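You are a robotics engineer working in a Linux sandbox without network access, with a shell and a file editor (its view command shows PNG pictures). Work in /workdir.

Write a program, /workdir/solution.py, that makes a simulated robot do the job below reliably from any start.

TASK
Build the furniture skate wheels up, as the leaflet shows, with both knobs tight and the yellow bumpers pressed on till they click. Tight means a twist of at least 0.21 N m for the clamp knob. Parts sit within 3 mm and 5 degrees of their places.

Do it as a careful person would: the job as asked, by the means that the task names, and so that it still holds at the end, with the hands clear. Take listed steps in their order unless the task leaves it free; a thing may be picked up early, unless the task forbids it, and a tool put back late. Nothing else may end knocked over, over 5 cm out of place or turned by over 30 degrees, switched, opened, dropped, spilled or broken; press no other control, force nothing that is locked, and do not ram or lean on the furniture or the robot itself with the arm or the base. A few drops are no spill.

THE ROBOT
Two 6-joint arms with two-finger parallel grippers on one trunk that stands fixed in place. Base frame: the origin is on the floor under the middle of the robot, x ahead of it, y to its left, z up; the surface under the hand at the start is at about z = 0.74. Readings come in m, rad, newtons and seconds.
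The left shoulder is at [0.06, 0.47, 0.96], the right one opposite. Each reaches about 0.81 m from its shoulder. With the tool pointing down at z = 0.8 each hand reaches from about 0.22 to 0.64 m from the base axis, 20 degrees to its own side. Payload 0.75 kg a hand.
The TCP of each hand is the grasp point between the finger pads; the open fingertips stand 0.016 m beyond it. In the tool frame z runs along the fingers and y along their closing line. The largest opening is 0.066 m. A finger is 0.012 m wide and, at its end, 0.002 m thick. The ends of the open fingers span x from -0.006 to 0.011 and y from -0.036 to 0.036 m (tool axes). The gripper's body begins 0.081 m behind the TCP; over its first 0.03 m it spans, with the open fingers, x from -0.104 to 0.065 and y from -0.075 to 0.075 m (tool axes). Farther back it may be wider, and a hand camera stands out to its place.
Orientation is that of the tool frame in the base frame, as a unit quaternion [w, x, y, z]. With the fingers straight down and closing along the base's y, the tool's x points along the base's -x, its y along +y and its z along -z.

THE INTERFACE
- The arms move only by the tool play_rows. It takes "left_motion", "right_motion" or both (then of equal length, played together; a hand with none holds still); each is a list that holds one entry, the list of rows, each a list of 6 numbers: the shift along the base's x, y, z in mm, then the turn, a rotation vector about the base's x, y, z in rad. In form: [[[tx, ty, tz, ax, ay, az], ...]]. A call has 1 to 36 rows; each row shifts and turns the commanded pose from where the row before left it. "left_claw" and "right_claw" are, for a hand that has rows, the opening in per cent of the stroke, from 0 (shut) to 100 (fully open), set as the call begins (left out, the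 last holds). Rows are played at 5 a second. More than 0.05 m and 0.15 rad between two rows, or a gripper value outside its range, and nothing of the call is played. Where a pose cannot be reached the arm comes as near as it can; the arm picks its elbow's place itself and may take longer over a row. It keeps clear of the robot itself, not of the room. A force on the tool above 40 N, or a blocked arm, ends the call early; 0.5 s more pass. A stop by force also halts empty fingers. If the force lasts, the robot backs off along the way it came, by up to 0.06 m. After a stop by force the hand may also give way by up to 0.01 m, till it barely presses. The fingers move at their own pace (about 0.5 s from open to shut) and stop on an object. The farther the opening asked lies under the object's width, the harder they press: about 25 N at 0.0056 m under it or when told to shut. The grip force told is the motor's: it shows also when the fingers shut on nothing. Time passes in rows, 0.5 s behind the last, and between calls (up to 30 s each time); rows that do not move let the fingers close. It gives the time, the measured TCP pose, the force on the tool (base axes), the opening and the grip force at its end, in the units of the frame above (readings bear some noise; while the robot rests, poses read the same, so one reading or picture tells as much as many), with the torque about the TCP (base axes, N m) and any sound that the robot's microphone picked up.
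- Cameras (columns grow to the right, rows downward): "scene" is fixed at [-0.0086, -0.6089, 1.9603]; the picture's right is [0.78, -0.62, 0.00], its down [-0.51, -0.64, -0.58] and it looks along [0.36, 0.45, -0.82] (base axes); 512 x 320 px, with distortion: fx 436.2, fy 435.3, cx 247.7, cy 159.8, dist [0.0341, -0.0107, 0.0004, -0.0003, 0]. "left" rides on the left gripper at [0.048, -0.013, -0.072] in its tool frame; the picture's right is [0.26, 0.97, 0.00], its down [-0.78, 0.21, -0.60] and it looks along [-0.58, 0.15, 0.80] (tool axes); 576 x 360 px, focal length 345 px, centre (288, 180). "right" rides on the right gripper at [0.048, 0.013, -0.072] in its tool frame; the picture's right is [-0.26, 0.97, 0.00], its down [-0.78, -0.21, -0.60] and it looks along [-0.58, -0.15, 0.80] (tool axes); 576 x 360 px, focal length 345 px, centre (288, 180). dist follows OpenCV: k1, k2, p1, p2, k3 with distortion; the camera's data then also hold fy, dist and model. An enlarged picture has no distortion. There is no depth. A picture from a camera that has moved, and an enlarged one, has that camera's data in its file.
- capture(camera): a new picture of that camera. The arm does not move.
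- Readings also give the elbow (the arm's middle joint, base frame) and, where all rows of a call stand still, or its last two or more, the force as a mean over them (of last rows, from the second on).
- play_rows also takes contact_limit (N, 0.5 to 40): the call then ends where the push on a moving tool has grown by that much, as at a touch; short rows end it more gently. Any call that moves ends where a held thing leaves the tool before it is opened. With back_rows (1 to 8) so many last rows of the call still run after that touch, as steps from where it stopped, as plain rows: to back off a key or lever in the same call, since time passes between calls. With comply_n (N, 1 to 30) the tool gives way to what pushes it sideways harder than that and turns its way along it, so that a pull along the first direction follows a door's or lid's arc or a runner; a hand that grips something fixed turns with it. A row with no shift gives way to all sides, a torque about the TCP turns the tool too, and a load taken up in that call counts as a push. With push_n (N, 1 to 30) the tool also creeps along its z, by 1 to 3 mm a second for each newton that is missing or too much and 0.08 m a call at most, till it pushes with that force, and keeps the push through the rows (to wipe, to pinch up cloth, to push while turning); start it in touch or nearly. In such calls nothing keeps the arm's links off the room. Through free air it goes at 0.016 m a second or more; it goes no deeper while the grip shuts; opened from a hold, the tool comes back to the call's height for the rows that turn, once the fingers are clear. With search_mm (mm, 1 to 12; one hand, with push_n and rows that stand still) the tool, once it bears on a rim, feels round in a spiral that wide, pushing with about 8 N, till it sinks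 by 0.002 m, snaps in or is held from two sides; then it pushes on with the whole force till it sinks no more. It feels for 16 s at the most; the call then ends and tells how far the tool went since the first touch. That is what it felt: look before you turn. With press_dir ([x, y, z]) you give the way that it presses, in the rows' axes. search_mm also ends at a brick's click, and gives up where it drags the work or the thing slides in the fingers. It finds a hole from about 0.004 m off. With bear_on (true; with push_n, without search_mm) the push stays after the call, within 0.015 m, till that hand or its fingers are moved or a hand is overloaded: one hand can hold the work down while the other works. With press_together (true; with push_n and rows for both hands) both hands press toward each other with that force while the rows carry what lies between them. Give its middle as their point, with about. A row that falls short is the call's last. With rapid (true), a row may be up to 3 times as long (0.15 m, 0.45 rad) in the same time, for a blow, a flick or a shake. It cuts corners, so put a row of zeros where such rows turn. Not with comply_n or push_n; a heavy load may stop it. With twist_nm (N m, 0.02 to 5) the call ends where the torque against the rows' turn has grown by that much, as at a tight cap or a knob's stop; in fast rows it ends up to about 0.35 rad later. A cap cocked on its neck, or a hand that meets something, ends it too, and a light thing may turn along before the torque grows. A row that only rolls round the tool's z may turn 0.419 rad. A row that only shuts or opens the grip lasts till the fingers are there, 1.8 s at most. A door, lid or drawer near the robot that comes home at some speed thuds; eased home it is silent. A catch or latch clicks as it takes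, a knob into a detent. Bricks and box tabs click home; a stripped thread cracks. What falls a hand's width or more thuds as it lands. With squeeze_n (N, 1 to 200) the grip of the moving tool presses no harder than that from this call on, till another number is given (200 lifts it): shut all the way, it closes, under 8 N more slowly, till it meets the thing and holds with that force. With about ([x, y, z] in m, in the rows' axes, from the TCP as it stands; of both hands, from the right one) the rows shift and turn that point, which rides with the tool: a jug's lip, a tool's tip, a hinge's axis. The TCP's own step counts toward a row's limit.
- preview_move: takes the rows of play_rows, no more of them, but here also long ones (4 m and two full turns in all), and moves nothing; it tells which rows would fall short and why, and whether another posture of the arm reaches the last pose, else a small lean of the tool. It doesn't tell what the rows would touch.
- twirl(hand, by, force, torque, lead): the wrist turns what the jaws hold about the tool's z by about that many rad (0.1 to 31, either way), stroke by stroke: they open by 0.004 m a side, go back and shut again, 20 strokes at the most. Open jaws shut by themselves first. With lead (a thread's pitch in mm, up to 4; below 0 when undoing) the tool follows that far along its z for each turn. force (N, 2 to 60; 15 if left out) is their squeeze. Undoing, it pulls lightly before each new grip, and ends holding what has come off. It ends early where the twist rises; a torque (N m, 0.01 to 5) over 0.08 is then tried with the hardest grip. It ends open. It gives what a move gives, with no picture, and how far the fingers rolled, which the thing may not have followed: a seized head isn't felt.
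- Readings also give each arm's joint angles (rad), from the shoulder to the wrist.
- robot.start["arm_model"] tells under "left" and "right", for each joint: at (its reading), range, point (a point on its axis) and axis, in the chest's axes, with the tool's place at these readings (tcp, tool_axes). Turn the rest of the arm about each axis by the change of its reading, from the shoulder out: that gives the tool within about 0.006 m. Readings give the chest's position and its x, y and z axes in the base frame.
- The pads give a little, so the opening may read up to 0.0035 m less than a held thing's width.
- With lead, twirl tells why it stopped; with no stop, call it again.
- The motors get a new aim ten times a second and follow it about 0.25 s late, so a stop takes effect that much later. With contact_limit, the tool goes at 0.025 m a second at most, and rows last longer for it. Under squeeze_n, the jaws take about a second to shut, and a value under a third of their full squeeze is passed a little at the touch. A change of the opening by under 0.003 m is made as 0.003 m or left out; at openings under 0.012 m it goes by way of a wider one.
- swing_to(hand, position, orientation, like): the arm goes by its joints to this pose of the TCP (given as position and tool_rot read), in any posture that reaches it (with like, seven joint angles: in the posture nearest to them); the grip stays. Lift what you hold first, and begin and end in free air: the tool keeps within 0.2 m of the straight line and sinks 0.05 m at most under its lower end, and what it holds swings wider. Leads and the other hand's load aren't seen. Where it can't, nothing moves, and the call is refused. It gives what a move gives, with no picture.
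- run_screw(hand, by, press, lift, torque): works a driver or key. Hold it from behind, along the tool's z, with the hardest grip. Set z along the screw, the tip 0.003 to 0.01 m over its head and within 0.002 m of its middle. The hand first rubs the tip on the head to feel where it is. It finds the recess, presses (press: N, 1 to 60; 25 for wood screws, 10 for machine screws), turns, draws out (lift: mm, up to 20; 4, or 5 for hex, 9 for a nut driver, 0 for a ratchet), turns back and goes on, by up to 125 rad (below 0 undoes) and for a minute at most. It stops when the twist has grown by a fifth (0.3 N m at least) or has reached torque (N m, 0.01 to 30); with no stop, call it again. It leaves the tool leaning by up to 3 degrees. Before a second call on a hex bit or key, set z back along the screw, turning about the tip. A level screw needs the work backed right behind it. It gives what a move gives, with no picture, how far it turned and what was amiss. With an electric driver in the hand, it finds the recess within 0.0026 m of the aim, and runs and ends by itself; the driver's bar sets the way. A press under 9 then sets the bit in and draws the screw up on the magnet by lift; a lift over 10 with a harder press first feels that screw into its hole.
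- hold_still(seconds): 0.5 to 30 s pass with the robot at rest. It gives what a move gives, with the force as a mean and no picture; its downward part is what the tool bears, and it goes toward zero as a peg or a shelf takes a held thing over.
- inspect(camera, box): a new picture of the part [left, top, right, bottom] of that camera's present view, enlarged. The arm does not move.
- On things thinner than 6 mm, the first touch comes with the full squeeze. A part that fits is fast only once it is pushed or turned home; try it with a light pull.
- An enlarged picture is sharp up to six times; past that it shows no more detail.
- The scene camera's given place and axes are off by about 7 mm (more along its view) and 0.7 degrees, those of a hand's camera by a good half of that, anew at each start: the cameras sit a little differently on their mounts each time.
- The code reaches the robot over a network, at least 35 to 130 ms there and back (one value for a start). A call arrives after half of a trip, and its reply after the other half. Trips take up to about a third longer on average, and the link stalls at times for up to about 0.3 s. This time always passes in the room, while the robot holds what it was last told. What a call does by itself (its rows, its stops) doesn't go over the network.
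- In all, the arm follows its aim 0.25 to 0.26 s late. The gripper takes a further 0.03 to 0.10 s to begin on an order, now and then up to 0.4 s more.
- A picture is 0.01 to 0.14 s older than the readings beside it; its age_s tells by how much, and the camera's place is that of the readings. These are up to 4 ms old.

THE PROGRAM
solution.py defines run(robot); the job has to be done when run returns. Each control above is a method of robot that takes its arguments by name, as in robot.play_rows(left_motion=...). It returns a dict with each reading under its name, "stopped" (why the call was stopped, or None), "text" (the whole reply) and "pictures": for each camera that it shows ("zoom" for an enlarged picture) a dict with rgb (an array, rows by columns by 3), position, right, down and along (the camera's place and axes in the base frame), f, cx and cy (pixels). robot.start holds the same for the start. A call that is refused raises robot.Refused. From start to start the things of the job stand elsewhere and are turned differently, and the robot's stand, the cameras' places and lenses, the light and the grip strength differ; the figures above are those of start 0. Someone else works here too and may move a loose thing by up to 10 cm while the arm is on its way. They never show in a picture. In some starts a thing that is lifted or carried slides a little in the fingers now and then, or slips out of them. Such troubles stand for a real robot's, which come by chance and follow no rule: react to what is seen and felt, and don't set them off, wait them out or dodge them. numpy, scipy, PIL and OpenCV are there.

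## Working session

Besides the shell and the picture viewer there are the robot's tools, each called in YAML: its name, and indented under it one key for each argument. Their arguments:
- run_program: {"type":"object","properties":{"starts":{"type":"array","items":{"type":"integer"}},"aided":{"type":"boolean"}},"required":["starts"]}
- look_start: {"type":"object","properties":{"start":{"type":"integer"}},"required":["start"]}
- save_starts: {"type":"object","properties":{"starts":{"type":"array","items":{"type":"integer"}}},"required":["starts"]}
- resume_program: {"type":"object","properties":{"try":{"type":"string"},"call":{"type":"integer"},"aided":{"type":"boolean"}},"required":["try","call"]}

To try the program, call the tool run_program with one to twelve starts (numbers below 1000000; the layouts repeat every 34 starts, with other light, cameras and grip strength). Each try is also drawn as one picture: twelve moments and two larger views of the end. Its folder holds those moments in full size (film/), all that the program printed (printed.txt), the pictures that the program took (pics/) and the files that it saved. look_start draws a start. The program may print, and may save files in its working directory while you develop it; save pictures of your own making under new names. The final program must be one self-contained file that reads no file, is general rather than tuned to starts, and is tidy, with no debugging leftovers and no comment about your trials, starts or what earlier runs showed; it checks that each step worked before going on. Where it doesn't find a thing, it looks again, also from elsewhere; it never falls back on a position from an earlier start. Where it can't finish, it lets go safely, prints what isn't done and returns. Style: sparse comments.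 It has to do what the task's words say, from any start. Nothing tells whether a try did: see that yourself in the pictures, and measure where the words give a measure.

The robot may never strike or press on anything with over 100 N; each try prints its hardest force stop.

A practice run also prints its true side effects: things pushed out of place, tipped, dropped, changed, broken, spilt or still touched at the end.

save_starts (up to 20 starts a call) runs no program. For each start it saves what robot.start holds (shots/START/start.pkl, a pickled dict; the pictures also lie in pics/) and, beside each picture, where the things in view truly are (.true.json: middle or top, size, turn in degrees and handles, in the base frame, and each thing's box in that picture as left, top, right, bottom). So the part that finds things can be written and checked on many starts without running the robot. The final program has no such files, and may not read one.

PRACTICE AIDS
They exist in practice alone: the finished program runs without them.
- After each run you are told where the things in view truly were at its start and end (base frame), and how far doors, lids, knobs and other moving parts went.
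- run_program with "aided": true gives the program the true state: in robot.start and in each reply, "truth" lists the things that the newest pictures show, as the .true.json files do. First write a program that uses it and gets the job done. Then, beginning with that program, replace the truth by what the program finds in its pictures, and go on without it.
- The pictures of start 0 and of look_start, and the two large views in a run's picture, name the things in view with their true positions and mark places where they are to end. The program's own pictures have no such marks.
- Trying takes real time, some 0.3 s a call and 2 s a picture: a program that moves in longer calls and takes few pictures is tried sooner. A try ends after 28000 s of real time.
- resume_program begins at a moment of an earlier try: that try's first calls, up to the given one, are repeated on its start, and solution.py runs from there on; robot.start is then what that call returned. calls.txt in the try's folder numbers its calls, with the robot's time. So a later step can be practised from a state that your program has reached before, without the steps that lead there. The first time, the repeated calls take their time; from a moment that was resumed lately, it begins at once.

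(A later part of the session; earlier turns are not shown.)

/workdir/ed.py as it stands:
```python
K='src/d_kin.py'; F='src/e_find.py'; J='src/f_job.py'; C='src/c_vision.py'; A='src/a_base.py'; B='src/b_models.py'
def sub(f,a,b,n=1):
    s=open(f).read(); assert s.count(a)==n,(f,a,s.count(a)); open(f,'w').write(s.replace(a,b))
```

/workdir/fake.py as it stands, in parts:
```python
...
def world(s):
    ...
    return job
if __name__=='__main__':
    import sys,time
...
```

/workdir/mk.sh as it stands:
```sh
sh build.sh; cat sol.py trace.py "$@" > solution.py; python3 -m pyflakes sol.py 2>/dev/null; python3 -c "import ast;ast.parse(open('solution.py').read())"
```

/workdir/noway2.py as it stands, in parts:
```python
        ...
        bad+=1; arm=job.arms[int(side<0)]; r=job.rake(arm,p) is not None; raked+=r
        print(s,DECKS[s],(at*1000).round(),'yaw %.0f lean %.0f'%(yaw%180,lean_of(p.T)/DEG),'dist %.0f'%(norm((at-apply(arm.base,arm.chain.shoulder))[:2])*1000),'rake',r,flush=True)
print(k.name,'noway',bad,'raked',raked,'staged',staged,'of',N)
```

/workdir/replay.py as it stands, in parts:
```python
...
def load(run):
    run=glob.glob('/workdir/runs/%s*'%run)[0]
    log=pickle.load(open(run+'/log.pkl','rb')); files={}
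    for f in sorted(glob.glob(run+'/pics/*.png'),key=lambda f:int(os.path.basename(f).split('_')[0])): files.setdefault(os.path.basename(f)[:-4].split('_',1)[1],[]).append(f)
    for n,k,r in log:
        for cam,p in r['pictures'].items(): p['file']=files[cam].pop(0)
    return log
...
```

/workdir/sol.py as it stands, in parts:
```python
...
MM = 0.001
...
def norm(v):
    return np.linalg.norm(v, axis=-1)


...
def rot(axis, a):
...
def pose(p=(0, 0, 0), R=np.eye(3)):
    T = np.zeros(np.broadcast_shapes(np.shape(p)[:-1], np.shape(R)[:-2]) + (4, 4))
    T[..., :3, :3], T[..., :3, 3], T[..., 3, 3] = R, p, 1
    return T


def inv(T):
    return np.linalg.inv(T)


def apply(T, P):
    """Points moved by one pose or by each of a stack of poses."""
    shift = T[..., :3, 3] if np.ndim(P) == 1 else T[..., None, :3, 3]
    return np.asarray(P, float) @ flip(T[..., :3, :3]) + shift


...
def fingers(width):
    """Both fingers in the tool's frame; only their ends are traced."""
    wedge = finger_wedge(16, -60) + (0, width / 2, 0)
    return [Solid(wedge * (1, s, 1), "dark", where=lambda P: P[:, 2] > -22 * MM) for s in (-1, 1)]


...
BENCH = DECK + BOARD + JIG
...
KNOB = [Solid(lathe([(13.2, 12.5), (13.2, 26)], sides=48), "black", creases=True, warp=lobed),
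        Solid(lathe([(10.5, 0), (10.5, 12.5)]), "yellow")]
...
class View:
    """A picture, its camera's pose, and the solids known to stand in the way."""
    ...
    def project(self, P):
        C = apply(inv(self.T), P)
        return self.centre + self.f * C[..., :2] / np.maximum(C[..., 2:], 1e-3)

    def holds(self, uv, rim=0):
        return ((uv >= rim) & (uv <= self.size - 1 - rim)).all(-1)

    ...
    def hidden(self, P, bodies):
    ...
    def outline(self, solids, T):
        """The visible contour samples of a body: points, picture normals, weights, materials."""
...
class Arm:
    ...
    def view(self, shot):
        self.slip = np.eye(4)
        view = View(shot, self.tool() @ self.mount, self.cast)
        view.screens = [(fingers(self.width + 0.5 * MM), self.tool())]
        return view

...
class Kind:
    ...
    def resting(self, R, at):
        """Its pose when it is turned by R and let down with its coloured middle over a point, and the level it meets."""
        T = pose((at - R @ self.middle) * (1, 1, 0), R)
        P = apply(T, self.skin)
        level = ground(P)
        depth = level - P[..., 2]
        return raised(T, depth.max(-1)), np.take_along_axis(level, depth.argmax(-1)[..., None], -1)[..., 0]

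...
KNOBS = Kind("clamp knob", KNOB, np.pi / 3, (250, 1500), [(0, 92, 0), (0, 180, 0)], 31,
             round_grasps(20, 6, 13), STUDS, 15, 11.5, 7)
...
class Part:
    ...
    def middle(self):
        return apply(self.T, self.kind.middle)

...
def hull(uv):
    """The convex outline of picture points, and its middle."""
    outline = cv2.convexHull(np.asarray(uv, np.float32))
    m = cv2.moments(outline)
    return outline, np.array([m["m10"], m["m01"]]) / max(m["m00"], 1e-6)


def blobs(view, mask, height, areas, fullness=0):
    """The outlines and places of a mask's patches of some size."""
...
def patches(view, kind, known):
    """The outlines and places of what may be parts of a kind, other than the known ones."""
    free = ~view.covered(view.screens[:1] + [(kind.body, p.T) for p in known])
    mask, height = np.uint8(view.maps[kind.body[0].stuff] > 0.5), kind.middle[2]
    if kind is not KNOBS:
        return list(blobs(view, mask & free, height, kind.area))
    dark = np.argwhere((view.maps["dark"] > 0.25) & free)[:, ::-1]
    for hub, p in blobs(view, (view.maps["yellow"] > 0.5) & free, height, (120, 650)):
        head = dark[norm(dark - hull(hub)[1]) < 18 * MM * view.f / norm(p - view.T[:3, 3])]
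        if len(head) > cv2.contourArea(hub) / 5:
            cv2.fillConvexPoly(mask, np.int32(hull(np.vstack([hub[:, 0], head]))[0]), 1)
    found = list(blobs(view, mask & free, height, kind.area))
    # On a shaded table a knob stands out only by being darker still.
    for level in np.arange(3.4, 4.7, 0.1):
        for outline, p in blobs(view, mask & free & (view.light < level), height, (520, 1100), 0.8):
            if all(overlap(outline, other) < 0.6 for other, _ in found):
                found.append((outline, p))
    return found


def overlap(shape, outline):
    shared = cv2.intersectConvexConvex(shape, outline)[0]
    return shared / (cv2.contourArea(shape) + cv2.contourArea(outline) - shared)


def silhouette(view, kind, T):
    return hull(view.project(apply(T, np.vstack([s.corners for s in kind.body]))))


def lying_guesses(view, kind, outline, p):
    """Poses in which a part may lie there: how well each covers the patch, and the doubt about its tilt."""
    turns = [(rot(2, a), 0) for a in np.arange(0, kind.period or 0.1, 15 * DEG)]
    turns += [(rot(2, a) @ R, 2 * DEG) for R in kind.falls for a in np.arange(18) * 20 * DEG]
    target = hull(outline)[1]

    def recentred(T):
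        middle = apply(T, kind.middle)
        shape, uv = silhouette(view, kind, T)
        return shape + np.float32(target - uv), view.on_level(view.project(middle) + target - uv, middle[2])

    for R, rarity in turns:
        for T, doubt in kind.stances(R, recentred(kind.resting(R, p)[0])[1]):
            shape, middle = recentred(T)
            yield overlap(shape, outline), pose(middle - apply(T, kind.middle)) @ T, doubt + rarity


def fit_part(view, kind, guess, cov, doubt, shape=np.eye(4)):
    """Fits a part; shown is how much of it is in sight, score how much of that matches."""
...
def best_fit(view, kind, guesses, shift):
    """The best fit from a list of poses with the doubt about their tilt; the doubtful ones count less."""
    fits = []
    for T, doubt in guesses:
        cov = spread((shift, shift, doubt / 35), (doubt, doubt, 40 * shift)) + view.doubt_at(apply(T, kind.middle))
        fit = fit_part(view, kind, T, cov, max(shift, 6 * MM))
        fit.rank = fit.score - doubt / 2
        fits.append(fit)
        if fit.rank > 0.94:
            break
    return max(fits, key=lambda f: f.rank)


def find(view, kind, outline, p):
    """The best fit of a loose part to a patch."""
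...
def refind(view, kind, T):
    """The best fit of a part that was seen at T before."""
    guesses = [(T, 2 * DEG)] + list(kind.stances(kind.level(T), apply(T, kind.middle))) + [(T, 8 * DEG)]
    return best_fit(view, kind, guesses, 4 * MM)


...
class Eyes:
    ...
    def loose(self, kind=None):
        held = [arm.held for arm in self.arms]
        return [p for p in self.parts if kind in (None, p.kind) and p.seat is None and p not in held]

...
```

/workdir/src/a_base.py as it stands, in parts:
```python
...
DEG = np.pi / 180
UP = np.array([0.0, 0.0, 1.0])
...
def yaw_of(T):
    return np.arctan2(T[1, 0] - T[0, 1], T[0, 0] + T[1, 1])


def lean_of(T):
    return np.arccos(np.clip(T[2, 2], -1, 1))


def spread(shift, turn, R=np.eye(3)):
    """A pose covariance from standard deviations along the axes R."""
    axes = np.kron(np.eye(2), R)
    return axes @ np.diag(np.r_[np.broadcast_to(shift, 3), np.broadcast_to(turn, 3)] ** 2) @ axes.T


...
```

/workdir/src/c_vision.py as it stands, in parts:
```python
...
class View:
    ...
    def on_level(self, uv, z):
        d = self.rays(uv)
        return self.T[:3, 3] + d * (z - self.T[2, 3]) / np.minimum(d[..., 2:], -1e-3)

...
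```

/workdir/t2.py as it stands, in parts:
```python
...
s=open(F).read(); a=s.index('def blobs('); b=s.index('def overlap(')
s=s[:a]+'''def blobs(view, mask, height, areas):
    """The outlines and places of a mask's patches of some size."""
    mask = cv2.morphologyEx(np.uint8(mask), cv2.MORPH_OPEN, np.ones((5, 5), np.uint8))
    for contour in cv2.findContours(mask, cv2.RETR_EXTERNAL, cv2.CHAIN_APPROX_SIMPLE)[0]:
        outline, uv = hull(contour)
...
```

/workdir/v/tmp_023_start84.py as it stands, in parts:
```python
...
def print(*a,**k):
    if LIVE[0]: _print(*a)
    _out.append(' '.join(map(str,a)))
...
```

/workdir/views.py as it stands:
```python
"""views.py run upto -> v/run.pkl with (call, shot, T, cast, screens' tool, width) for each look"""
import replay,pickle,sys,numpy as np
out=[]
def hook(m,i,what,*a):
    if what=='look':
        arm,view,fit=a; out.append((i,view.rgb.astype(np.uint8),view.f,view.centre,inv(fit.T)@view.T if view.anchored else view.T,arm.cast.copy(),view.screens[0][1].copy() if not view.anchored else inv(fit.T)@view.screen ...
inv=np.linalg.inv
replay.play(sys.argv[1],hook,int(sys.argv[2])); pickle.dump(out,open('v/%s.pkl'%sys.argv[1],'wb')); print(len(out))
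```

```bash
cd /workdir; export OMP_NUM_THREADS=1 OPENBLAS_NUM_THREADS=1; for r in runs/0{19,20,21,22,23,25}_*; do n=${r##*start}; l=$((n%34)); if [ $l = 11 -o $l = 14 -o $l = 31 ]; then echo $r $l; [ -f $r/trace.txt ] && grep -E "PLAN clamp|STUDY clamp" $r/trace.txt | head -5 | cut -c1-130; fi; done; ls v/*.pkl | head -40
```

```text
runs/019_start45 11
174 244.4 PLAN clamp knob [0.0 -85.0 15.0] right cost 5.0 from [83.7 -462.4 -19.3] STAGE [-41.1 -343.7 -4.2] lean 22 q [  7  56  5
191 273.0 PLAN clamp knob [0.0 -85.0 15.0] right cost 2.5 from [-39.4 -340.3 -4.5]  lean 36 q [ 31  34 107 -67  29  92] -> lean 55
593 826.3 PLAN clamp knob [0.0 85.0 15.0] left cost 0.6 from [-30.1 416.1 -21.1]  lean 25 q [   0   33  104  -19   25 -141] -> lea
595 829.5 PLAN clamp knob [0.0 85.0 15.0] left cost 1.1 from [-30.1 416.1 -21.1]  lean 25 q [ -6  33 104  22  24 148] -> lean 25 q
runs/020_start48 14
195 275.7 PLAN clamp knob [0.0 -85.0 15.0] right cost 4.6 from [84.7 -471.9 -19.2] STAGE [-0.9 -302.0 -4.2] lean 15 q [  7  53  65
212 304.9 PLAN clamp knob [0.0 -85.0 15.0] right cost 2.5 from [-1.2 -300.3 -5.3]  lean 36 q [ 36  35 106 -64  30  95] -> lean 55 
392 630.6 PLAN clamp knob [0.0 85.0 15.0] left cost 0.4 from [31.0 416.2 -19.9]  lean 21 q [   1   36   96  -18   35 -135] -> lean
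runs/021_start65 31
160 234.6 PLAN clamp knob [0.0 -85.0 15.0] left cost 2.2 from [58.2 423.0 -21.0] STAGE [-215.0 -60.0 -35.0] lean 19 q [  -4   41  
178 267.2 PLAN clamp knob [0.0 -85.0 15.0] right cost 0.4 from [-216.3 -58.6 -36.3]  lean 17 q [ 53  31 108  17  24 151] -> lean 1
366 643.4 STUDY clamp knob 3 rank -0.21 n 5 at [50.5 83.0 21.3] yaw -160 lean 173.6 afloat -6.2 []
386 675.8 STUDY clamp knob 1 []
396 696.5 STUDY clamp knob 2 []
runs/022_start99 31
161 233.7 PLAN clamp knob [0.0 -85.0 15.0] right cost 0.5 from [-50.7 -453.6 -35.0]  lean 21 q [-12  32 108  33  41  75] -> lean 2
427 647.4 PLAN clamp knob [0.0 85.0 15.0] left cost 0.5 from [58.0 422.7 -20.9]  lean 24 q [  -6   38   92   -9   29 -159] -> lean
runs/025_start79 11
166 257.3 PLAN clamp knob [0.0 -85.0 15.0] left cost 3.2 from [-29.9 416.0 -20.9] STAGE [-215.0 -120.0 -35.0] lean 26 q [ -6  32 1
183 285.0 PLAN clamp knob [0.0 -85.0 15.0] right cost 1.2 from [-216.0 -117.4 -36.2]  lean 35 q [ 43  34 111  74  21  71] -> lean 
635 1048.2 STUDY clamp knob 3 []
653 1083.2 STUDY clamp knob 3 []
674 1131.2 STUDY clamp knob 0 []
runs/025_start82 14
175 269.2 PLAN clamp knob [0.0 -85.0 15.0] right cost 4.7 from [84.7 -470.6 -18.2] STAGE [-0.9 -302.0 -4.2] lean 16 q [  7  51  68
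191 301.3 PLAN clamp knob [0.0 -85.0 15.0] right cost 2.4 from [-1.9 -300.6 -4.7]  lean 35 q [ 35  34 108 -66  26  99] -> lean 55 
403 690.7 PLAN clamp knob [0.0 85.0 15.0] left cost 0.4 from [30.1 416.3 -21.1]  lean 20 q [   1   36   95  -17   35 -136] -> lean
v/018_start27_388.pkl
v/018_start8_499.pkl
v/019_start45.pkl
v/019_start51.pkl
v/019_start57.pkl
v/021_start65.pkl
v/T85.pkl
v/d010.pkl
v/d013.pkl
v/d014.pkl
v/found.pkl
v/g0.pkl
v/job_025_start85_101.pkl
v/job_025_start85_149.pkl
v/job_025_start85_150.pkl
v/k.pkl
v/res8.pkl
v/res8b.pkl
v/views.pkl
```

```bash
cd /workdir; export OMP_NUM_THREADS=1 OPENBLAS_NUM_THREADS=1; (python3 views.py 025_start79 990 & (python3 views.py 020_start48 215; python3 views.py 025_start82 195; python3 views.py 022_start99 165; python3 views.py 019_start45 195; python3 views.py 018_start14 30) ; wait) 2>&1 | tail; python3 -c "
import pickle
for r in '021_start65 025_start79 020_start48 025_start82 022_start99 019_start45 018_start14'.split():
    v=pickle.load(open('v/%s.pkl'%r,'rb')); print(r,len(v),v[-1][0])
"; grep -E "refit clamp" runs/021_start65/trace.txt | sed -n 1,12p | cut -c1-120; grep -E "(found|refit) clamp" runs/021_start65/trace.txt | grep -E "\-4[4-9][0-9]\." | cut -c1-120 | head
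```

```text
45
42
35
41
10
220
021_start65 24 87
025_start79 220 989
020_start48 45 214
025_start82 42 193
022_start99 35 164
019_start45 41 193
018_start14 10 23
164 247.2   refit clamp knob sc 0.85 n 51 shown 1.00 at [58.3 422.3 -21.8] yaw 28 lean 1.2 x [0.3 -0.6 -0.8 0.2 1.2 0.4]
178 267.2   refit clamp knob sc 1.00 n 60 shown 1.00 at [-216.3 -58.6 -36.3] yaw -32 lean 2.2 x [-0.4 0.3 -0.9 2.4 0.7 0
181 279.8   refit clamp knob sc 0.97 n 60 shown 1.00 at [-214.6 -61.5 -34.9] yaw -32 lean 1.0 x [1.9 -2.1 1.4 -2.4 0.6 0
200 301.7   refit clamp knob sc 0.90 n 60 shown 1.00 at [-0.4 -85.3 22.6] yaw -45 lean 1.4 x [-0.3 0.4 0.2 0.2 1.2 0.3]
202 309.7   refit clamp knob sc 0.83 n 73 shown 1.00 at [-0.3 -86.2 22.3] yaw 15 lean 0.9 x [-0.3 -0.9 -0.3 -0.8 -0.2 -5
241 394.2   refit clamp knob sc 0.72 n 66 shown 1.00 at [-0.3 -86.6 20.4] yaw 25 lean 1.3 x [-0.5 -1.2 -1.9 -1.2 -0.4 4.
284 483.3   refit clamp knob sc 0.73 n 66 shown 1.00 at [-0.5 -86.6 18.0] yaw 30 lean 1.3 x [-0.6 -1.1 -2.4 -1.3 -0.3 -1
323 570.3   refit clamp knob sc 0.67 n 60 shown 1.00 at [-0.8 -86.2 15.2] yaw -1 lean 0.9 x [-0.6 -0.9 -2.8 -0.8 0.4 -20
354 617.8   refit clamp knob sc 1.00 n 27 shown 0.54 at [-0.5 -85.3 14.6] yaw 23 lean 0.3 x [-0.6 -0.4 -0.6 0.1 -0.3 23.
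 25  51.3   found clamp knob sc 0.48 n 29 shown 1.00 at [-71.3 -451.4 -10.0] yaw -1 lean 94.3 x [2.1 0.2 0.1 0.6 2.3 -1.
461 834.0   found clamp knob sc 0.52 n 31 shown 0.93 at [-70.9 -451.5 -9.7] yaw -1 lean 94.3 x [-0.1 -1.5 -0.3 0.1 2.3 -
595 1111.4   found clamp knob sc 0.49 n 24 shown 0.84 at [-68.9 -453.1 -10.4] yaw 6 lean 90.5 x [0.8 -2.1 -0.1 1.6 -1.5 
```

```bash
cd /workdir; export OMP_NUM_THREADS=1 OPENBLAS_NUM_THREADS=1; tail -3 runs/021_start65/trace.txt | cut -c1-150; python3 views.py 021_start65 700; python3 - <<'E'
from fake import *
for s in (11,14,31):
    for p in world(s).loose(KNOBS): print(s,(p.T[:3,3]*1000).round(1),yaw_of(p.T)/DEG,lean_of(p.T)/DEG,p.T[:3,2].round(2))
E
for r in 020_start48 025_start82 022_start99 019_start45; do grep -E "(found|refit) clamp" runs/$r/trace.txt | grep -E "\-4[4-9][0-9]\." | cut -c1-110 | head -4; done
```

```text
                                                    ^^^^^^^^^^^^^^^^^^^^^^^^^^^^^
RuntimeError: dev cap

214
11 [-30. 416. -21.] 86.0 0.0 [0. 0. 1.]
11 [  87.  -462.   -20.7] 0.0 90.0 [ 0. -1.  0.]
14 [ 30. 416. -21.] -117.0 0.0 [0. 0. 1.]
14 [  85.  -472.   -20.7] 0.0 90.0 [ 0. -1.  0.]
31 [ 59. 422. -21.] -1.0 0.0 [0. 0. 1.]
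31 [ -51.  -453.   -33.5] 103.0 0.0 [0. 0. 1.]
 21  45.0   found clamp knob sc 0.52 n 21 shown 0.66 at [82.1 -486.7 -35.0] yaw 49 lean 0.3 x [3.4 -0.0 0.0 -0
 56  96.6   found clamp knob sc 0.78 n 55 shown 1.00 at [84.7 -471.9 -19.2] yaw -85 lean 91.1 x [-1.4 -5.3 -0.
197 285.0   refit clamp knob sc 0.74 n 68 shown 1.00 at [84.2 -470.5 -18.1] yaw -86 lean 94.9 x [0.7 1.5 -0.9 
 19  45.3   found clamp knob sc 0.66 n 36 shown 0.85 at [84.6 -484.6 -35.0] yaw 3 lean 0.8 x [-1.0 -0.6 0.0 0.
 21  48.1   found clamp knob sc 0.76 n 35 shown 0.94 at [84.2 -471.1 -18.8] yaw -86 lean 89.7 x [2.8 -0.8 0.2 
 52 100.0   found clamp knob sc 0.89 n 64 shown 1.00 at [84.7 -470.6 -18.2] yaw -82 lean 90.8 x [-1.7 -2.8 0.4
177 281.3   refit clamp knob sc 0.80 n 73 shown 1.00 at [84.0 -471.6 -18.7] yaw -86 lean 90.5 x [-0.1 -1.0 0.1
 19  46.3   found clamp knob sc 0.70 n 43 shown 1.00 at [-52.7 -447.2 -21.5] yaw 11 lean 0.6 x [-6.0 0.1 -0.5 
 19  46.3   found clamp knob sc 0.83 n 42 shown 1.00 at [-50.7 -453.6 -35.0] yaw 13 lean 0.8 x [-1.2 3.1 -0.0 
164 243.5   refit clamp knob sc 0.91 n 54 shown 1.00 at [-50.1 -452.9 -30.3] yaw 14 lean 0.3 x [0.7 1.1 4.8 -1
 19  41.5   found clamp knob sc 0.48 n 29 shown 1.00 at [99.8 -497.2 -18.7] yaw 126 lean 90.0 x [3.4 5.6 0.2 0
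 21  44.2   found clamp knob sc 0.85 n 43 shown 1.00 at [83.7 -462.4 -19.3] yaw -77 lean 88.0 x [3.5 1.2 0.3 -
176 252.1   refit clamp knob sc 0.79 n 67 shown 1.00 at [83.2 -461.1 -19.2] yaw -75 lean 94.8 x [0.7 1.7 -2.2 
898 1317.8   found clamp knob sc 0.52 n 26 shown 0.75 at [-111.4 -458.4 -1.3] yaw 90 lean 100.2 x [0.6 -2.8 0.
```

```bash
cd /workdir; cat > t15.py <<'E'
"""knob detection on saved views"""
import pickle,sys,time
from sol import *
np.set_printoptions(precision=1,suppress=True,linewidth=170)
def lying(p,yaw): return pose(np.array(p)*MM,rot(2,yaw*DEG)@rot(1,90*DEG))
SETS={'025_start79':(lying((84.5,-461.7,-18.3),-90),972),'020_start48':(lying((84.4,-471,-18.5),-88),198),'025_start82':(lying((84.4,-471,-18.5),-88),178),
 '019_start45':(lying((84,-461.7,-18.5),-88),177),'018_start14':(lying((84.4,-471,-18.5),-88),30),
 '022_start99':(pose(np.array([-50.7,-453.4,-35])*MM,rot(2,13*DEG)),165),'021_start65':(pose(np.array([-50.7,-453.4,-35])*MM,rot(2,13*DEG)),9999)}
def views(r):
    T,upto=SETS[r]
    for i,rgb,f,c,C,cast,tool,w,cov,pivot in pickle.load(open('v/%s.pkl'%r,'rb')):
        if i>upto: break
        v=View(dict(rgb=rgb,f=f,cx=c[0]+.5,cy=c[1]+.5),C,cast); v.cov,v.pivot,v.i=cov,pivot,i
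        v.screens=[(fingers(w+.5*MM),tool),([s for s in BENCH if s.bulky],np.eye(4))]
        P=apply(T,KNOB[0].corners)
        if v.holds(v.project(P),2).all() and v.hidden(P,v.screens[:1]).mean()<0.15 and (apply(inv(v.T),P)[:,2]>0).all(): yield v,T
if __name__=='__main__':
    tiles=[];tot=np.zeros(4,int)
    for r in SETS:
        for v,T in views(r):
            mid=apply(T,KNOBS.middle); sil=silhouette(v,KNOBS,T)[0]
            ps=[(o,p) for o,p in patches(v,KNOBS,[]) if norm(hull(o)[1]-v.project(mid))<45]
            t=time.time(); fits=[find(v,KNOBS,o,p) for o,p in ps]; t=time.time()-t; ref=refind(v,KNOBS,T)
            def err(f): return norm(apply(f.T,KNOBS.middle)-mid)*1000,np.arccos(np.clip(f.T[:3,2]@T[:3,2],-1,1))/DEG
            acc=[f for f in fits if f.score>(0.68 if f.shown>.95 else .8) and f.shown>.7]
            good=any(err(f)[0]<6 and err(f)[1]<20 for f in acc); bad=any(not(err(f)[0]<6 and err(f)[1]<20) for f in acc)
            tot+=(1,good,bad,ref.score>.68)
            print(r[4:],v.i,'d %.0f'%(norm(v.T[:3,3]-mid)*1000),'ref %.2f'%ref.score,'|',' ; '.join('ov %.2f sc %.2f e %.0f %.0f'%(overlap(sil,o),f.score,*err(f)) for (o,_),f in zip(ps,fits)),'GOOD'*good,'BAD'*bad,'%.1fs'%t)
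            im=np.ascontiguousarray(v.rgb[:,:,::-1]).astype(np.uint8); u,w=v.project(mid).astype(int)
            im=cv2.resize(cv2.copyMakeBorder(im,50,50,50,50,0)[w:w+100,u:u+100],None,fx=2,fy=2,interpolation=cv2.INTER_CUBIC)
            for o,_ in ps: cv2.polylines(im,[np.int32((o-np.float32([u-50,w-50]))*2)],True,(0,255,0),1)
            Q=v.outline(KNOB,ref.T)[0]
            for q in v.project(apply(ref.T,Q))[::2]: cv2.circle(im,tuple(np.int32((q+.25-(u-50,w-50))*2)),0,(0,0,255))
            cv2.putText(im,'%s/%d %.2f'%(r[9:],v.i,ref.score),(2,14),0,.5,(255,255,255),1); tiles.append(im)
    print('views, good, bad, refit ok',tot)
    tiles+=[tiles[0]*0]*(-len(tiles)%9); cv2.imwrite('v/m.png',np.vstack([np.hstack(tiles[i:i+9]) for i in range(0,len(tiles),9)]))
E
export OMP_NUM_THREADS=1; python3 t15.py
```

```text
start79 17 d 337 ref 0.51 | ov 0.74 sc 0.55 e 6 90   0.2s
start79 705 d 341 ref 0.51 | ov 0.71 sc 0.56 e 8 90   0.2s
start79 713 d 465 ref 0.63 | ov 0.58 sc 0.30 e 39 88   0.2s
start79 717 d 205 ref 0.71 |    0.0s
start79 719 d 218 ref 0.62 | ov 0.80 sc 0.62 e 5 14   0.2s
start79 721 d 213 ref 0.55 | ov 0.52 sc 0.37 e 12 91   0.2s
start79 723 d 210 ref 0.60 | ov 0.66 sc 0.57 e 6 17   0.2s
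start79 732 d 327 ref 0.79 |    0.0s
start79 736 d 304 ref 0.80 | ov 0.54 sc 0.31 e 11 91   0.2s
start79 833 d 337 ref 0.50 | ov 0.71 sc 0.58 e 8 90   0.2s
start79 835 d 213 ref 0.66 | ov 0.46 sc 0.25 e 7 90   0.2s
start79 837 d 215 ref 0.58 | ov 0.66 sc 0.58 e 6 17   0.2s
start79 839 d 207 ref 0.85 |    0.0s
start79 842 d 213 ref 0.70 |    0.0s
start79 844 d 213 ref 0.61 | ov 0.80 sc 0.61 e 5 15   0.2s
start79 856 d 305 ref 0.84 |    0.0s
start79 958 d 337 ref 0.57 | ov 0.51 sc 0.67 e 6 18 ; ov 0.69 sc 0.58 e 8 90   0.4s
start79 960 d 210 ref 0.61 |    0.0s
start79 962 d 218 ref 0.62 | ov 0.65 sc 0.59 e 6 17   0.2s
start79 964 d 207 ref 0.87 |    0.0s
start79 967 d 211 ref 0.76 |    0.0s
start79 969 d 215 ref 0.57 | ov 0.71 sc 0.70 e 6 17  BAD 0.2s
start79 971 d 148 ref 0.81 | ov 0.63 sc 0.32 e 11 89   0.2s
start48 56 d 272 ref 0.98 | ov 0.80 sc 0.78 e 1 2 GOOD  0.2s
start48 197 d 149 ref 0.81 | ov 0.54 sc 0.26 e 9 90   0.3s
start82 52 d 273 ref 0.99 | ov 0.83 sc 0.89 e 0 1 GOOD  0.2s
start82 177 d 155 ref 0.82 |    0.0s
start45 19 d 347 ref 0.52 | ov 0.79 sc 0.54 e 6 90   0.2s
start45 21 d 336 ref 0.78 | ov 0.79 sc 0.57 e 5 90   0.2s
start45 176 d 164 ref 0.71 | ov 0.56 sc 0.37 e 14 90   0.2s
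start99 19 d 339 ref 0.85 | ov 0.56 sc 0.70 e 15 1 ; ov 0.68 sc 0.83 e 0 1 GOOD BAD 0.4s
start99 164 d 164 ref 0.87 | ov 0.70 sc 0.38 e 7 179   0.3s
start65 19 d 336 ref 0.90 | ov 0.76 sc 0.41 e 3 178   0.2s
start65 23 d 304 ref 0.82 | ov 0.80 sc 0.81 e 2 0 GOOD  0.2s
start65 25 d 340 ref 0.77 | ov 0.52 sc 0.48 e 5 94 ; ov 0.02 sc 0.39 e 38 94 ; ov 0.67 sc 0.75 e 1 1 GOOD  0.5s
start65 31 d 318 ref 0.80 | ov 0.79 sc 0.77 e 2 0 GOOD  0.2s
start65 390 d 570 ref 0.96 | ov 0.36 sc 0.46 e 44 92   0.2s
start65 394 d 537 ref 0.92 | ov 0.40 sc 0.42 e 36 93   0.2s
start65 415 d 733 ref 0.78 |    0.0s
start65 461 d 337 ref 0.76 | ov 0.52 sc 0.52 e 5 94 ; ov 0.00 sc 0.44 e 35 95   0.4s
start65 463 d 218 ref 0.96 |    0.0s
start65 465 d 213 ref 0.82 | ov 0.89 sc 0.82 e 2 1 GOOD  0.2s
start65 467 d 207 ref 0.71 | ov 0.85 sc 0.53 e 2 178   0.3s
start65 469 d 206 ref 0.81 | ov 0.85 sc 0.80 e 1 1 GOOD  0.3s
start65 471 d 215 ref 0.85 | ov 0.88 sc 0.82 e 1 1 GOOD  0.3s
start65 473 d 299 ref 0.82 | ov 0.85 sc 0.84 e 2 0 GOOD  0.2s
start65 475 d 309 ref 0.83 | ov 0.82 sc 0.75 e 2 1 GOOD  0.2s
start65 477 d 304 ref 0.79 | ov 0.81 sc 0.72 e 2 0 GOOD  0.2s
start65 491 d 740 ref 0.90 |    0.0s
start65 519 d 717 ref 0.65 |    0.0s
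start65 529 d 552 ref 0.94 | ov 0.41 sc 0.40 e 40 91   0.1s
start65 573 d 529 ref 0.92 | ov 0.49 sc 0.60 e 31 93   0.1s
start65 597 d 217 ref 0.98 | ov 0.73 sc 0.94 e 1 1 ; ov 0.76 sc 0.96 e 2 1 GOOD  0.4s
start65 599 d 214 ref 0.80 | ov 0.91 sc 0.81 e 2 2 GOOD  0.2s
start65 601 d 206 ref 0.76 |    0.0s
start65 603 d 207 ref 0.80 | ov 0.75 sc 0.80 e 1 1 GOOD  0.2s
start65 605 d 214 ref 0.85 | ov 0.89 sc 0.51 e 2 178   0.2s
start65 607 d 299 ref 0.84 | ov 0.86 sc 0.82 e 2 0 GOOD  0.2s
start65 609 d 310 ref 0.85 | ov 0.82 sc 0.79 e 2 1 GOOD  0.2s
start65 611 d 305 ref 0.86 | ov 0.75 sc 0.77 e 2 0 GOOD  0.2s
start65 625 d 738 ref 0.82 |    0.0s
start65 654 d 733 ref 0.64 |    0.0s
start65 672 d 578 ref 0.86 | ov 0.45 sc 0.41 e 43 91   0.1s
start65 676 d 582 ref 0.97 |    0.0s
views, good, bad, refit ok [64 18  2 47]
```

View /workdir/v/m.png

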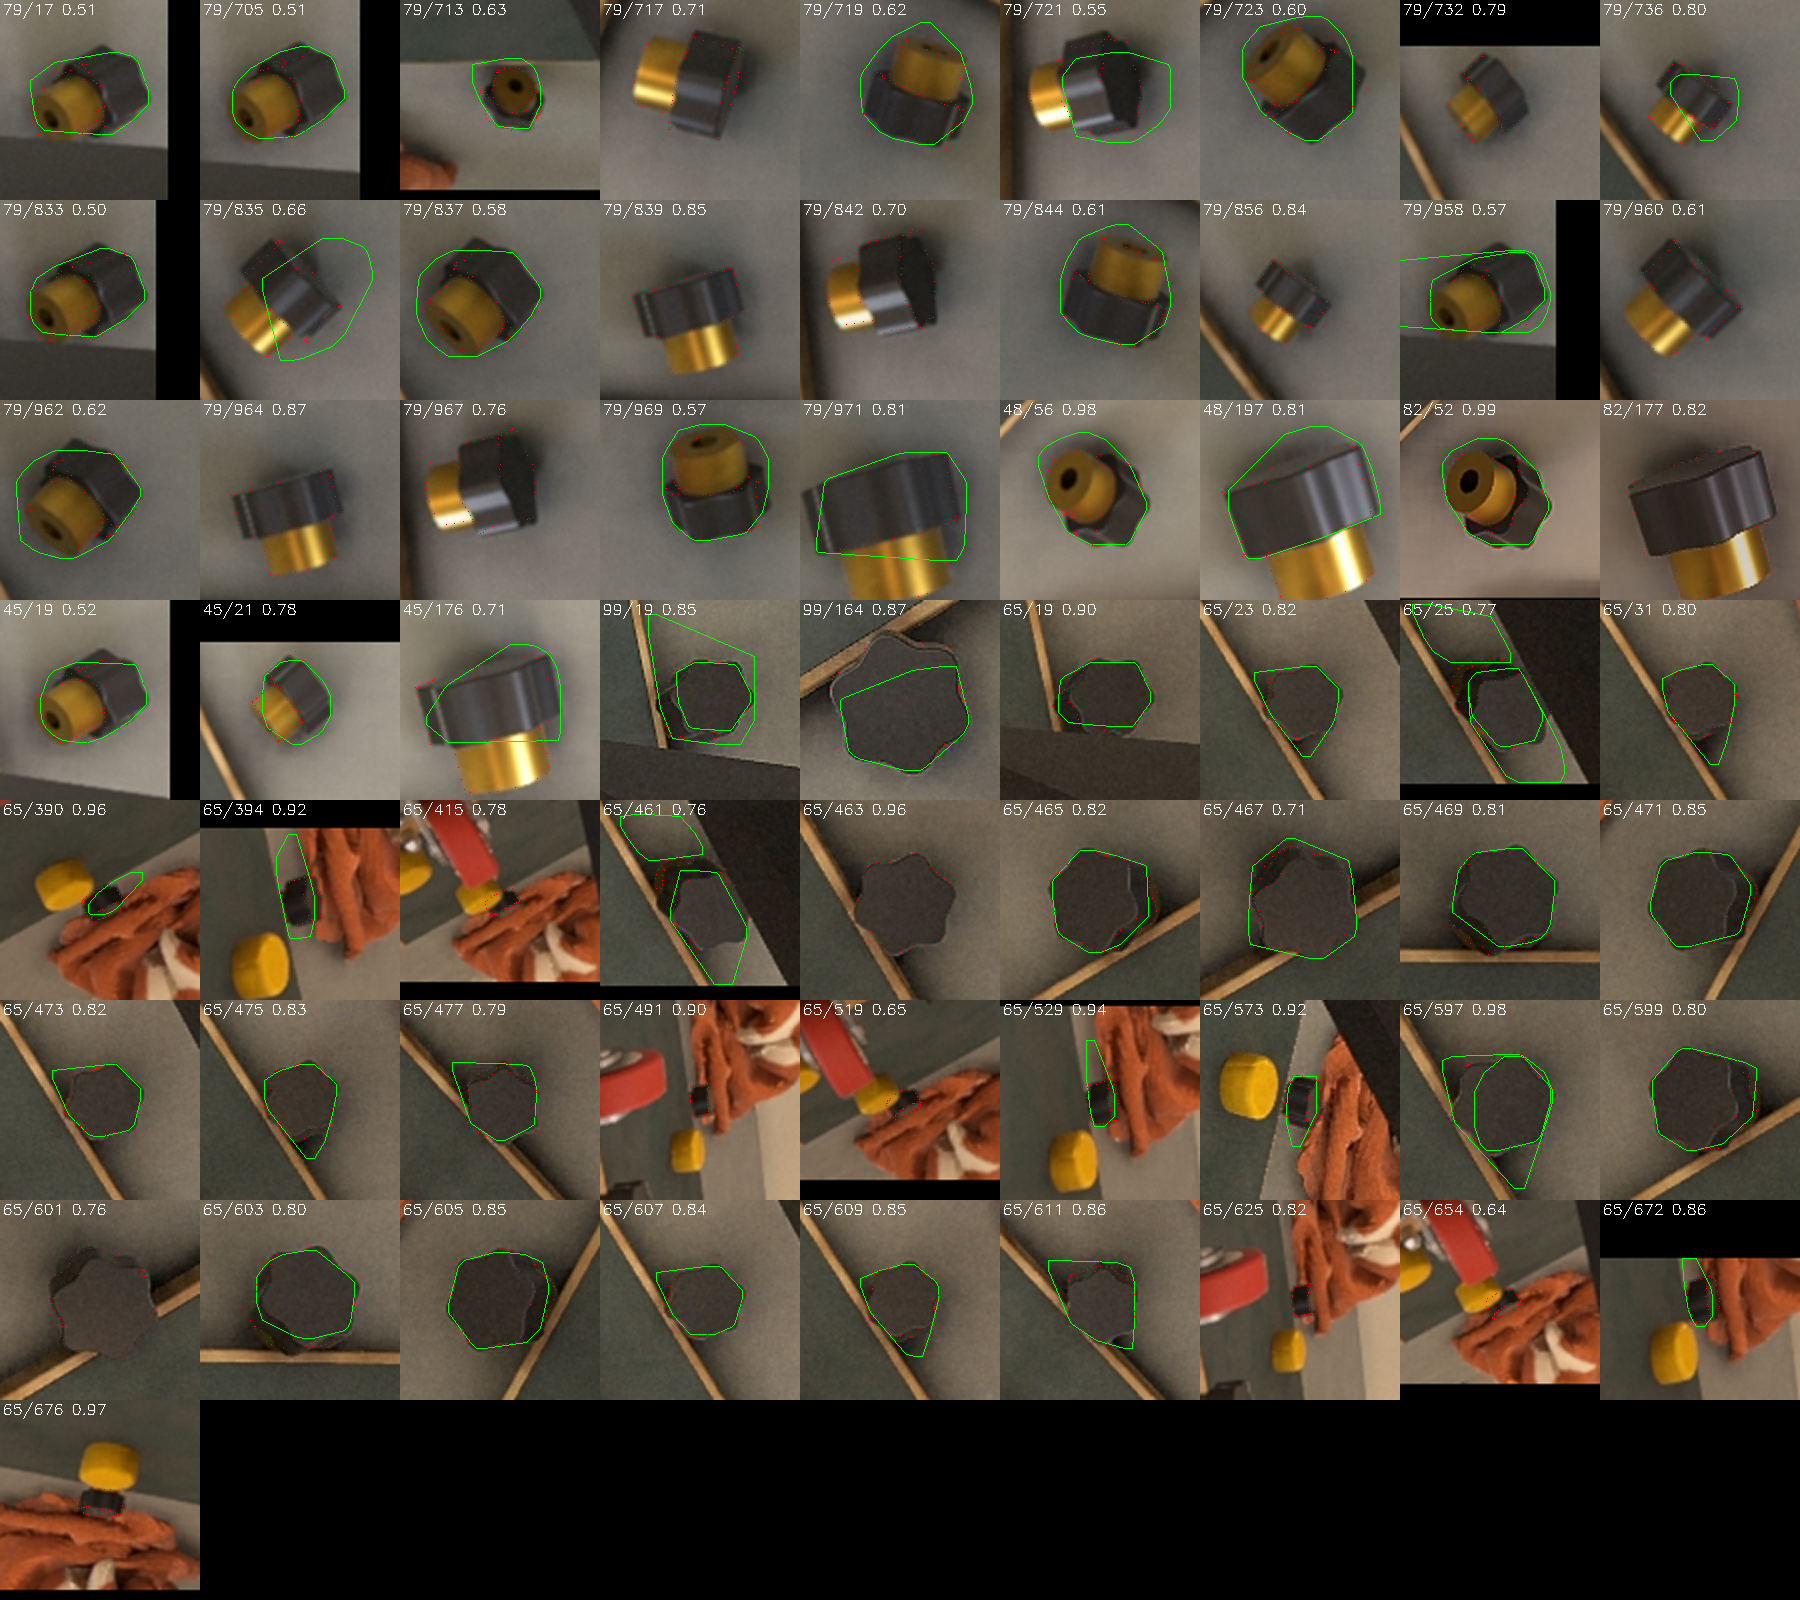

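```bash
cd /workdir; sed -n 60,131p src/a_base.py; export OMP_NUM_THREADS=1 OPENBLAS_NUM_THREADS=1; ls runs | grep -E "^02[2-5]" | grep -v -E "start(6|79|82|99)$" | xargs -P2 -I{} python3 views.py {} 40 | tr '\n' ' '
```

```text
    T = np.zeros(np.broadcast_shapes(np.shape(p)[:-1], np.shape(R)[:-2]) + (4, 4))
    T[..., :3, :3], T[..., :3, 3], T[..., 3, 3] = R, p, 1
    return T


def inv(T):
    return np.linalg.inv(T)


def apply(T, P):
    """Points moved by one pose or by each of a stack of poses."""
    shift = T[..., :3, 3] if np.ndim(P) == 1 else T[..., None, :3, 3]
    return np.asarray(P, float) @ flip(T[..., :3, :3]) + shift


def about(R, centre):
    return pose(centre - R @ centre, R)


def twist(x, centre):
    """The motion that turns by x[3:] about centre and shifts by x[:3]."""
    return pose(x[:3]) @ about(exp(x[3:]), centre)


def gap(A, B):
    """Shift and turn from pose A to pose B."""
    return np.concatenate([B[..., :3, 3] - A[..., :3, 3], log(B[..., :3, :3] @ flip(A[..., :3, :3]))], -1)


def nudged(T, d):
    return pose(T[..., :3, 3] + d[..., :3], exp(d[..., 3:]) @ T[..., :3, :3])


def between(A, B, n):
    return nudged(A, np.outer(np.linspace(0, 1, n + 1), gap(A, B)))


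def raised(T, dz):
    return pose(np.multiply.outer(dz, UP)) @ T


def wrap(a, period=2 * np.pi):
    return (a + period / 2) % period - period / 2


def yaw_of(T):
    return np.arctan2(T[1, 0] - T[0, 1], T[0, 0] + T[1, 1])


def lean_of(T):
    return np.arccos(np.clip(T[2, 2], -1, 1))


def spread(shift, turn, R=np.eye(3)):
    """A pose covariance from standard deviations along the axes R."""
    axes = np.kron(np.eye(2), R)
    return axes @ np.diag(np.r_[np.broadcast_to(shift, 3), np.broadcast_to(turn, 3)] ** 2) @ axes.T


def lever(arm):
    """Carries a shift and turn over to a point that lies arm farther on."""
    L = np.eye(6)
    L[:3, 3:] = np.cross(np.eye(3), arm).T
    return L


def grid(*axes):
    return np.stack(np.meshgrid(*axes, indexing="ij"), -1).reshape(-1, len(axes))


def ramp(x, lo, hi):
    return np.clip((x - lo) / (hi - lo), 0, 1)
11 13 11 11 11 11 10 14 14 10 11 10 11 11 11 11 13 14 12 12 11 11 12 12 10 11 11 11 15 
```

```bash
cd /workdir; cat > t16.py <<'E'
"""knob detection regression on survey views"""
import pickle,sys,time,glob,os
from fake import *
np.set_printoptions(precision=1,suppress=True,linewidth=170)
tot=np.zeros(5); fs=[]; gs=[]
files=sorted(glob.glob('v/02[2-5]_start*.pkl'))+['v/021_start65.pkl']
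part=int(sys.argv[1])
for f in files[part::2]:
    n=int(f.split('start')[1][:-4]); job=world(n%34); knobs=job.loose(KNOBS); others=[p for p in job.parts if p.kind is not KNOBS]
    for i,rgb,fo,c,C,cast,tool,w,cov,pivot in pickle.load(open(f,'rb')):
        late=n in(65,79) and i>(360 if n==65 else 620) and i<970
        if i>26 and not(late and i%3==0) or w<0.064: continue
        v=View(dict(rgb=rgb,f=fo,cx=c[0]+.5,cy=c[1]+.5),C,cast); v.cov,v.pivot=cov,pivot
        v.screens=[(fingers(w+.5*MM),tool),([s for s in BENCH if s.bulky],np.eye(4))]
        t=time.time(); fits=[find(v,KNOBS,o,p) for o,p in patches(v,KNOBS,[])]; tot[3]+=time.time()-t; tot[4]+=len(fits)
        vis=[k for k in knobs if v.holds(v.project(apply(k.T,KNOB[0].corners)),2).all() and v.hidden(apply(k.T,KNOB[0].corners),v.screens[:1]).mean()<0.05 and norm(k.middle-v.T[:3,3])<0.42 and not(late and k.middle[1]>0)]
        hit=set()
        for fit in fits:
            m=apply(fit.T,KNOBS.middle); ok=fit.score>(0.68 if fit.shown>.95 else .8) and fit.shown>.7
            if not late and any(norm(q.middle-m)<32*MM for q in others): continue
            if late and norm(abs(m[:2])-(0,.085))<0.02: continue
            k=[k for k in knobs if norm(k.middle-m)<9*MM and fit.T[:3,2]@k.T[:3,2]*(-1 if lean_of(k.T)>1 and 0 else 1)>.9]
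            if k and ok: hit.add(id(k[0])); gs.append(fit.score)
            elif not k and fit.shown>.7:
                fs.append(fit.score)
                if ok: tot[2]+=1; print('BAD',n,i,(m*1000).round(),'sc %.2f sh %.2f lean %.0f'%(fit.score,fit.shown,lean_of(fit.T)/DEG),'near %.0f'%(min(norm(k.middle-m) for k in knobs)*1000))
        for k in vis:
            tot[0]+=1; tot[1]+=id(k) in hit
            if id(k) not in hit: print('miss',n,i,(k.middle*1000).round(),'lean %.0f'%(lean_of(k.T)/DEG),end=' | ') if not late else 0
print('\nvisible, found, bad, time, patches',tot,'false q',np.quantile(fs,[.5,.9,.97]).round(2).tolist(),'good q',np.quantile(gs,[.1,.5]).round(2).tolist())
E
export OMP_NUM_THREADS=1 OPENBLAS_NUM_THREADS=1; time (python3 t16.py 0 > v/a.txt & python3 t16.py 1 > v/b.txt; wait); cat v/a.txt v/b.txt
```

```text
miss 68 13 [  76. -235.   -2.] lean 0 | miss 97 12 [ 70. 390.  -2.] lean 0 | miss 97 17 [  -4. -246.   -2.] lean 0 | miss 94 10 [127. 393.  -2.] lean 0 | miss 94 12 [127. 393.  -2.] lean 0 | miss 75 12 [ 89. 408.  -2.] lean 0 | miss 77 12 [ 85. 417.  -2.] lean 0 | miss 80 12 [ 75. 257.  -2.] lean 0 | miss 65 12 [ 59. 422.  -2.] lean 0 | BAD 65 366 [  -6. -133.   17.] sc 0.68 sh 1.00 lean 77 near 325
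BAD 65 519 [ -97. -157.   13.] sc 0.75 sh 1.00 lean 76 near 301

visible, found, bad, time, patches [ 59.   50.    2.   90.6 437. ] false q [0.34, 0.51, 0.6] good q [0.75, 0.81]
miss 83 10 [120. 413.  -2.] lean 0 | miss 96 21 [  92. -438.   -2.] lean 0 | miss 96 23 [  92. -438.   -2.] lean 0 | miss 99 12 [ 59. 422.  -2.] lean 0 | BAD 99 19 [ -53. -447.   -2.] sc 0.70 sh 1.00 lean 1 near 13
miss 71 21 [ 113. -299.   -2.] lean 0 | miss 84 13 [  14. -369.   -2.] lean 0 | miss 76 6 [ 74. 321.  -2.] lean 0 | miss 79 17 [  87. -481.  -21.] lean 90 | miss 81 10 [-12. 335.  -2.] lean 0 | miss 81 12 [-12. 335.  -2.] lean 0 | miss 81 19 [ -20. -350.   -2.] lean 0 | miss 85 15 [  58. -263.   -2.] lean 0 | 
visible, found, bad, time, patches [ 55.   36.    1.   85.9 426. ] false q [0.29, 0.49, 0.55] good q [0.76, 0.82]
real	1m37.762s
user	3m5.609s
sys	0m1.087s
```

```bash
cd /workdir; python3 - <<'E'
from ed import *
sub(F,'''    dark = np.argwhere((view.maps["dark"] > 0.25) & free)[:, ::-1]
    for hub, p in blobs(view, (view.maps["yellow"] > 0.5) & free, height, (120, 650)):
        head = dark[norm(dark - hull(hub)[1]) < 18 * MM * view.f / norm(p - view.T[:3, 3])]
        if len(head) > cv2.contourArea(hub) / 5:
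            cv2.fillConvexPoly(mask, np.int32(hull(np.vstack([hub[:, 0], head]))[0]), 1)
    found = list(blobs(view, mask & free, height, kind.area))
''','''    found, dark = list(blobs(view, mask & free, height, kind.area)), np.argwhere(mask & free)[:, ::-1]
    for hub, p in blobs(view, (view.maps["yellow"] > 0.5) & free, height, (120, 650)):
        scale = MM * view.f / norm(p - view.T[:3, 3])
        head = dark[norm(dark - hull(hub)[1]) < 24 * scale]
        head = head[np.argsort(view.light[head[:, 1], head[:, 0]])][:int(250 * scale ** 2)]
        if len(head) > 100 * scale ** 2:
            outline, uv = hull(np.vstack([hub[:, 0], head]))
            found.append((outline, view.on_level(uv, p[2])))
''')
sub(F,'''            shape, middle = recentred(T)
            yield overlap(shape, outline), pose(middle - apply(T, kind.middle)) @ T, doubt + rarity
''','''            shape, middle = recentred(T)
            T = pose(middle - apply(T, kind.middle)) @ T
            yield likeness(view, kind, T, outline), T, doubt + rarity
''')
sub(F,'''def lying_guesses(''','''def likeness(view, kind, T, outline):
    """How well a part at T covers a patch; a knob's hub tells which way it points."""
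    cover = overlap(silhouette(view, kind, T)[0], outline)
    if kind is KNOBS and lean_of(T) > 1:
        u, v = np.clip(view.project(apply(T, KNOB[1].corners[::4] / 2)), 0, view.size - 1).astype(int).T
        cover += 0.4 * view.maps["yellow"][v, u].mean() - 0.1
    return cover


def lying_guesses(''')
sub(F,'''        middle = apply(T, kind.middle)
        shape, uv = silhouette(view, kind, T)
        return shape + np.float32(target - uv), view.on_level(view.project(middle) + target - uv, middle[2])
''','''        middle = apply(T, kind.middle)
        return view.on_level(view.project(middle) + target - silhouette(view, kind, T)[1], middle[2])
''')
sub(F,"recentred(kind.resting(R, p)[0])[1]):","recentred(kind.resting(R, p)[0])):")
sub(F,'''            shape, middle = recentred(T)
            T = pose(middle - apply(T, kind.middle)) @ T
''','''            T = pose(recentred(T) - apply(T, kind.middle)) @ T
''')
sub(F,'''        fit = fit_part(view, kind, T, cov, max(shift, 6 * MM))
''','''        spins = (0, 30) if kind is KNOBS and lean_of(T) > 1 else [0]
        cov += spread(0, UP * 15 * DEG * (len(spins) - 1), T[:3, :3])
        fit = max((fit_part(view, kind, T @ pose(R=rot(2, a * DEG)), cov, max(shift, 6 * MM)) for a in spins), key=lambda f: f.score)
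''')
E
sh mk.sh; export OMP_NUM_THREADS=1; python3 t15.py | cut -c1-150 | grep -v start65
```

```text
start79 17 d 337 ref 0.94 | ov 0.47 sc 0.55 e 4 90 ; ov 0.49 sc 0.93 e 4 12 GOOD  0.6s
start79 705 d 341 ref 0.97 | ov 0.45 sc 0.96 e 5 12 GOOD  0.3s
start79 713 d 465 ref 0.88 | ov 0.68 sc 0.74 e 38 18  BAD 0.4s
start79 717 d 205 ref 0.78 | ov 0.44 sc 0.47 e 8 90 ; ov 0.41 sc 0.34 e 27 93   0.8s
start79 719 d 218 ref 0.70 | ov 0.67 sc 0.71 e 5 14 GOOD  0.3s
start79 721 d 213 ref 0.84 | ov 0.52 sc 0.46 e 6 90   0.3s
start79 723 d 210 ref 0.66 | ov 0.58 sc 0.76 e 5 12 GOOD  0.3s
start79 732 d 327 ref 0.80 | ov 0.63 sc 0.76 e 5 10 GOOD  0.3s
start79 736 d 304 ref 0.82 | ov 0.54 sc 0.79 e 4 15 GOOD  0.3s
start79 833 d 337 ref 0.94 | ov 0.48 sc 0.53 e 6 90 ; ov 0.48 sc 0.95 e 5 12 GOOD  0.5s
start79 835 d 213 ref 0.81 | ov 0.46 sc 0.56 e 5 166   0.3s
start79 837 d 215 ref 0.78 | ov 0.57 sc 0.79 e 5 12 GOOD  0.3s
start79 839 d 207 ref 0.89 |    0.0s
start79 842 d 213 ref 0.84 |    0.0s
start79 844 d 213 ref 0.69 | ov 0.66 sc 0.76 e 5 14 GOOD  0.3s
start79 856 d 305 ref 0.84 |    0.0s
start79 958 d 337 ref 0.96 | ov 0.46 sc 0.39 e 6 90 ; ov 0.47 sc 0.96 e 5 12 GOOD  0.5s
start79 960 d 210 ref 0.80 |    0.0s
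start79 962 d 218 ref 0.69 | ov 0.60 sc 0.76 e 5 12 GOOD  0.4s
start79 964 d 207 ref 0.94 |    0.0s
start79 967 d 211 ref 0.75 |    0.0s
start79 969 d 215 ref 0.84 | ov 0.60 sc 0.84 e 5 12 GOOD  0.3s
start79 971 d 148 ref 0.87 | ov 0.64 sc 0.30 e 13 85   0.4s
start48 56 d 272 ref 0.99 | ov 0.40 sc 0.51 e 3 20 ; ov 0.85 sc 0.98 e 2 1 GOOD  0.4s
start48 197 d 149 ref 0.78 | ov 0.54 sc 0.82 e 1 2 GOOD  0.4s
start82 52 d 273 ref 0.99 | ov 0.50 sc 0.40 e 12 5 ; ov 0.05 sc 0.36 e 51 172 ; ov 0.84 sc 0.99 e 0 1 GOOD  0.7s
start82 177 d 155 ref 0.79 |    0.0s
start45 19 d 347 ref 0.90 | ov 0.34 sc 0.43 e 5 90 ; ov 0.49 sc 0.91 e 3 10 GOOD  0.6s
start45 21 d 336 ref 0.80 | ov 0.54 sc 0.74 e 4 8 ; ov 0.67 sc 0.77 e 3 11 GOOD  0.6s
start45 176 d 164 ref 0.80 | ov 0.56 sc 0.82 e 4 16 GOOD  0.3s
start99 19 d 339 ref 0.85 | ov 0.56 sc 0.70 e 15 1 ; ov 0.68 sc 0.86 e 0 1 GOOD BAD 0.6s
start99 164 d 164 ref 0.87 | ov 0.70 sc 0.87 e 2 1 GOOD  0.3s
views, good, bad, refit ok [64 36  4 61]
```

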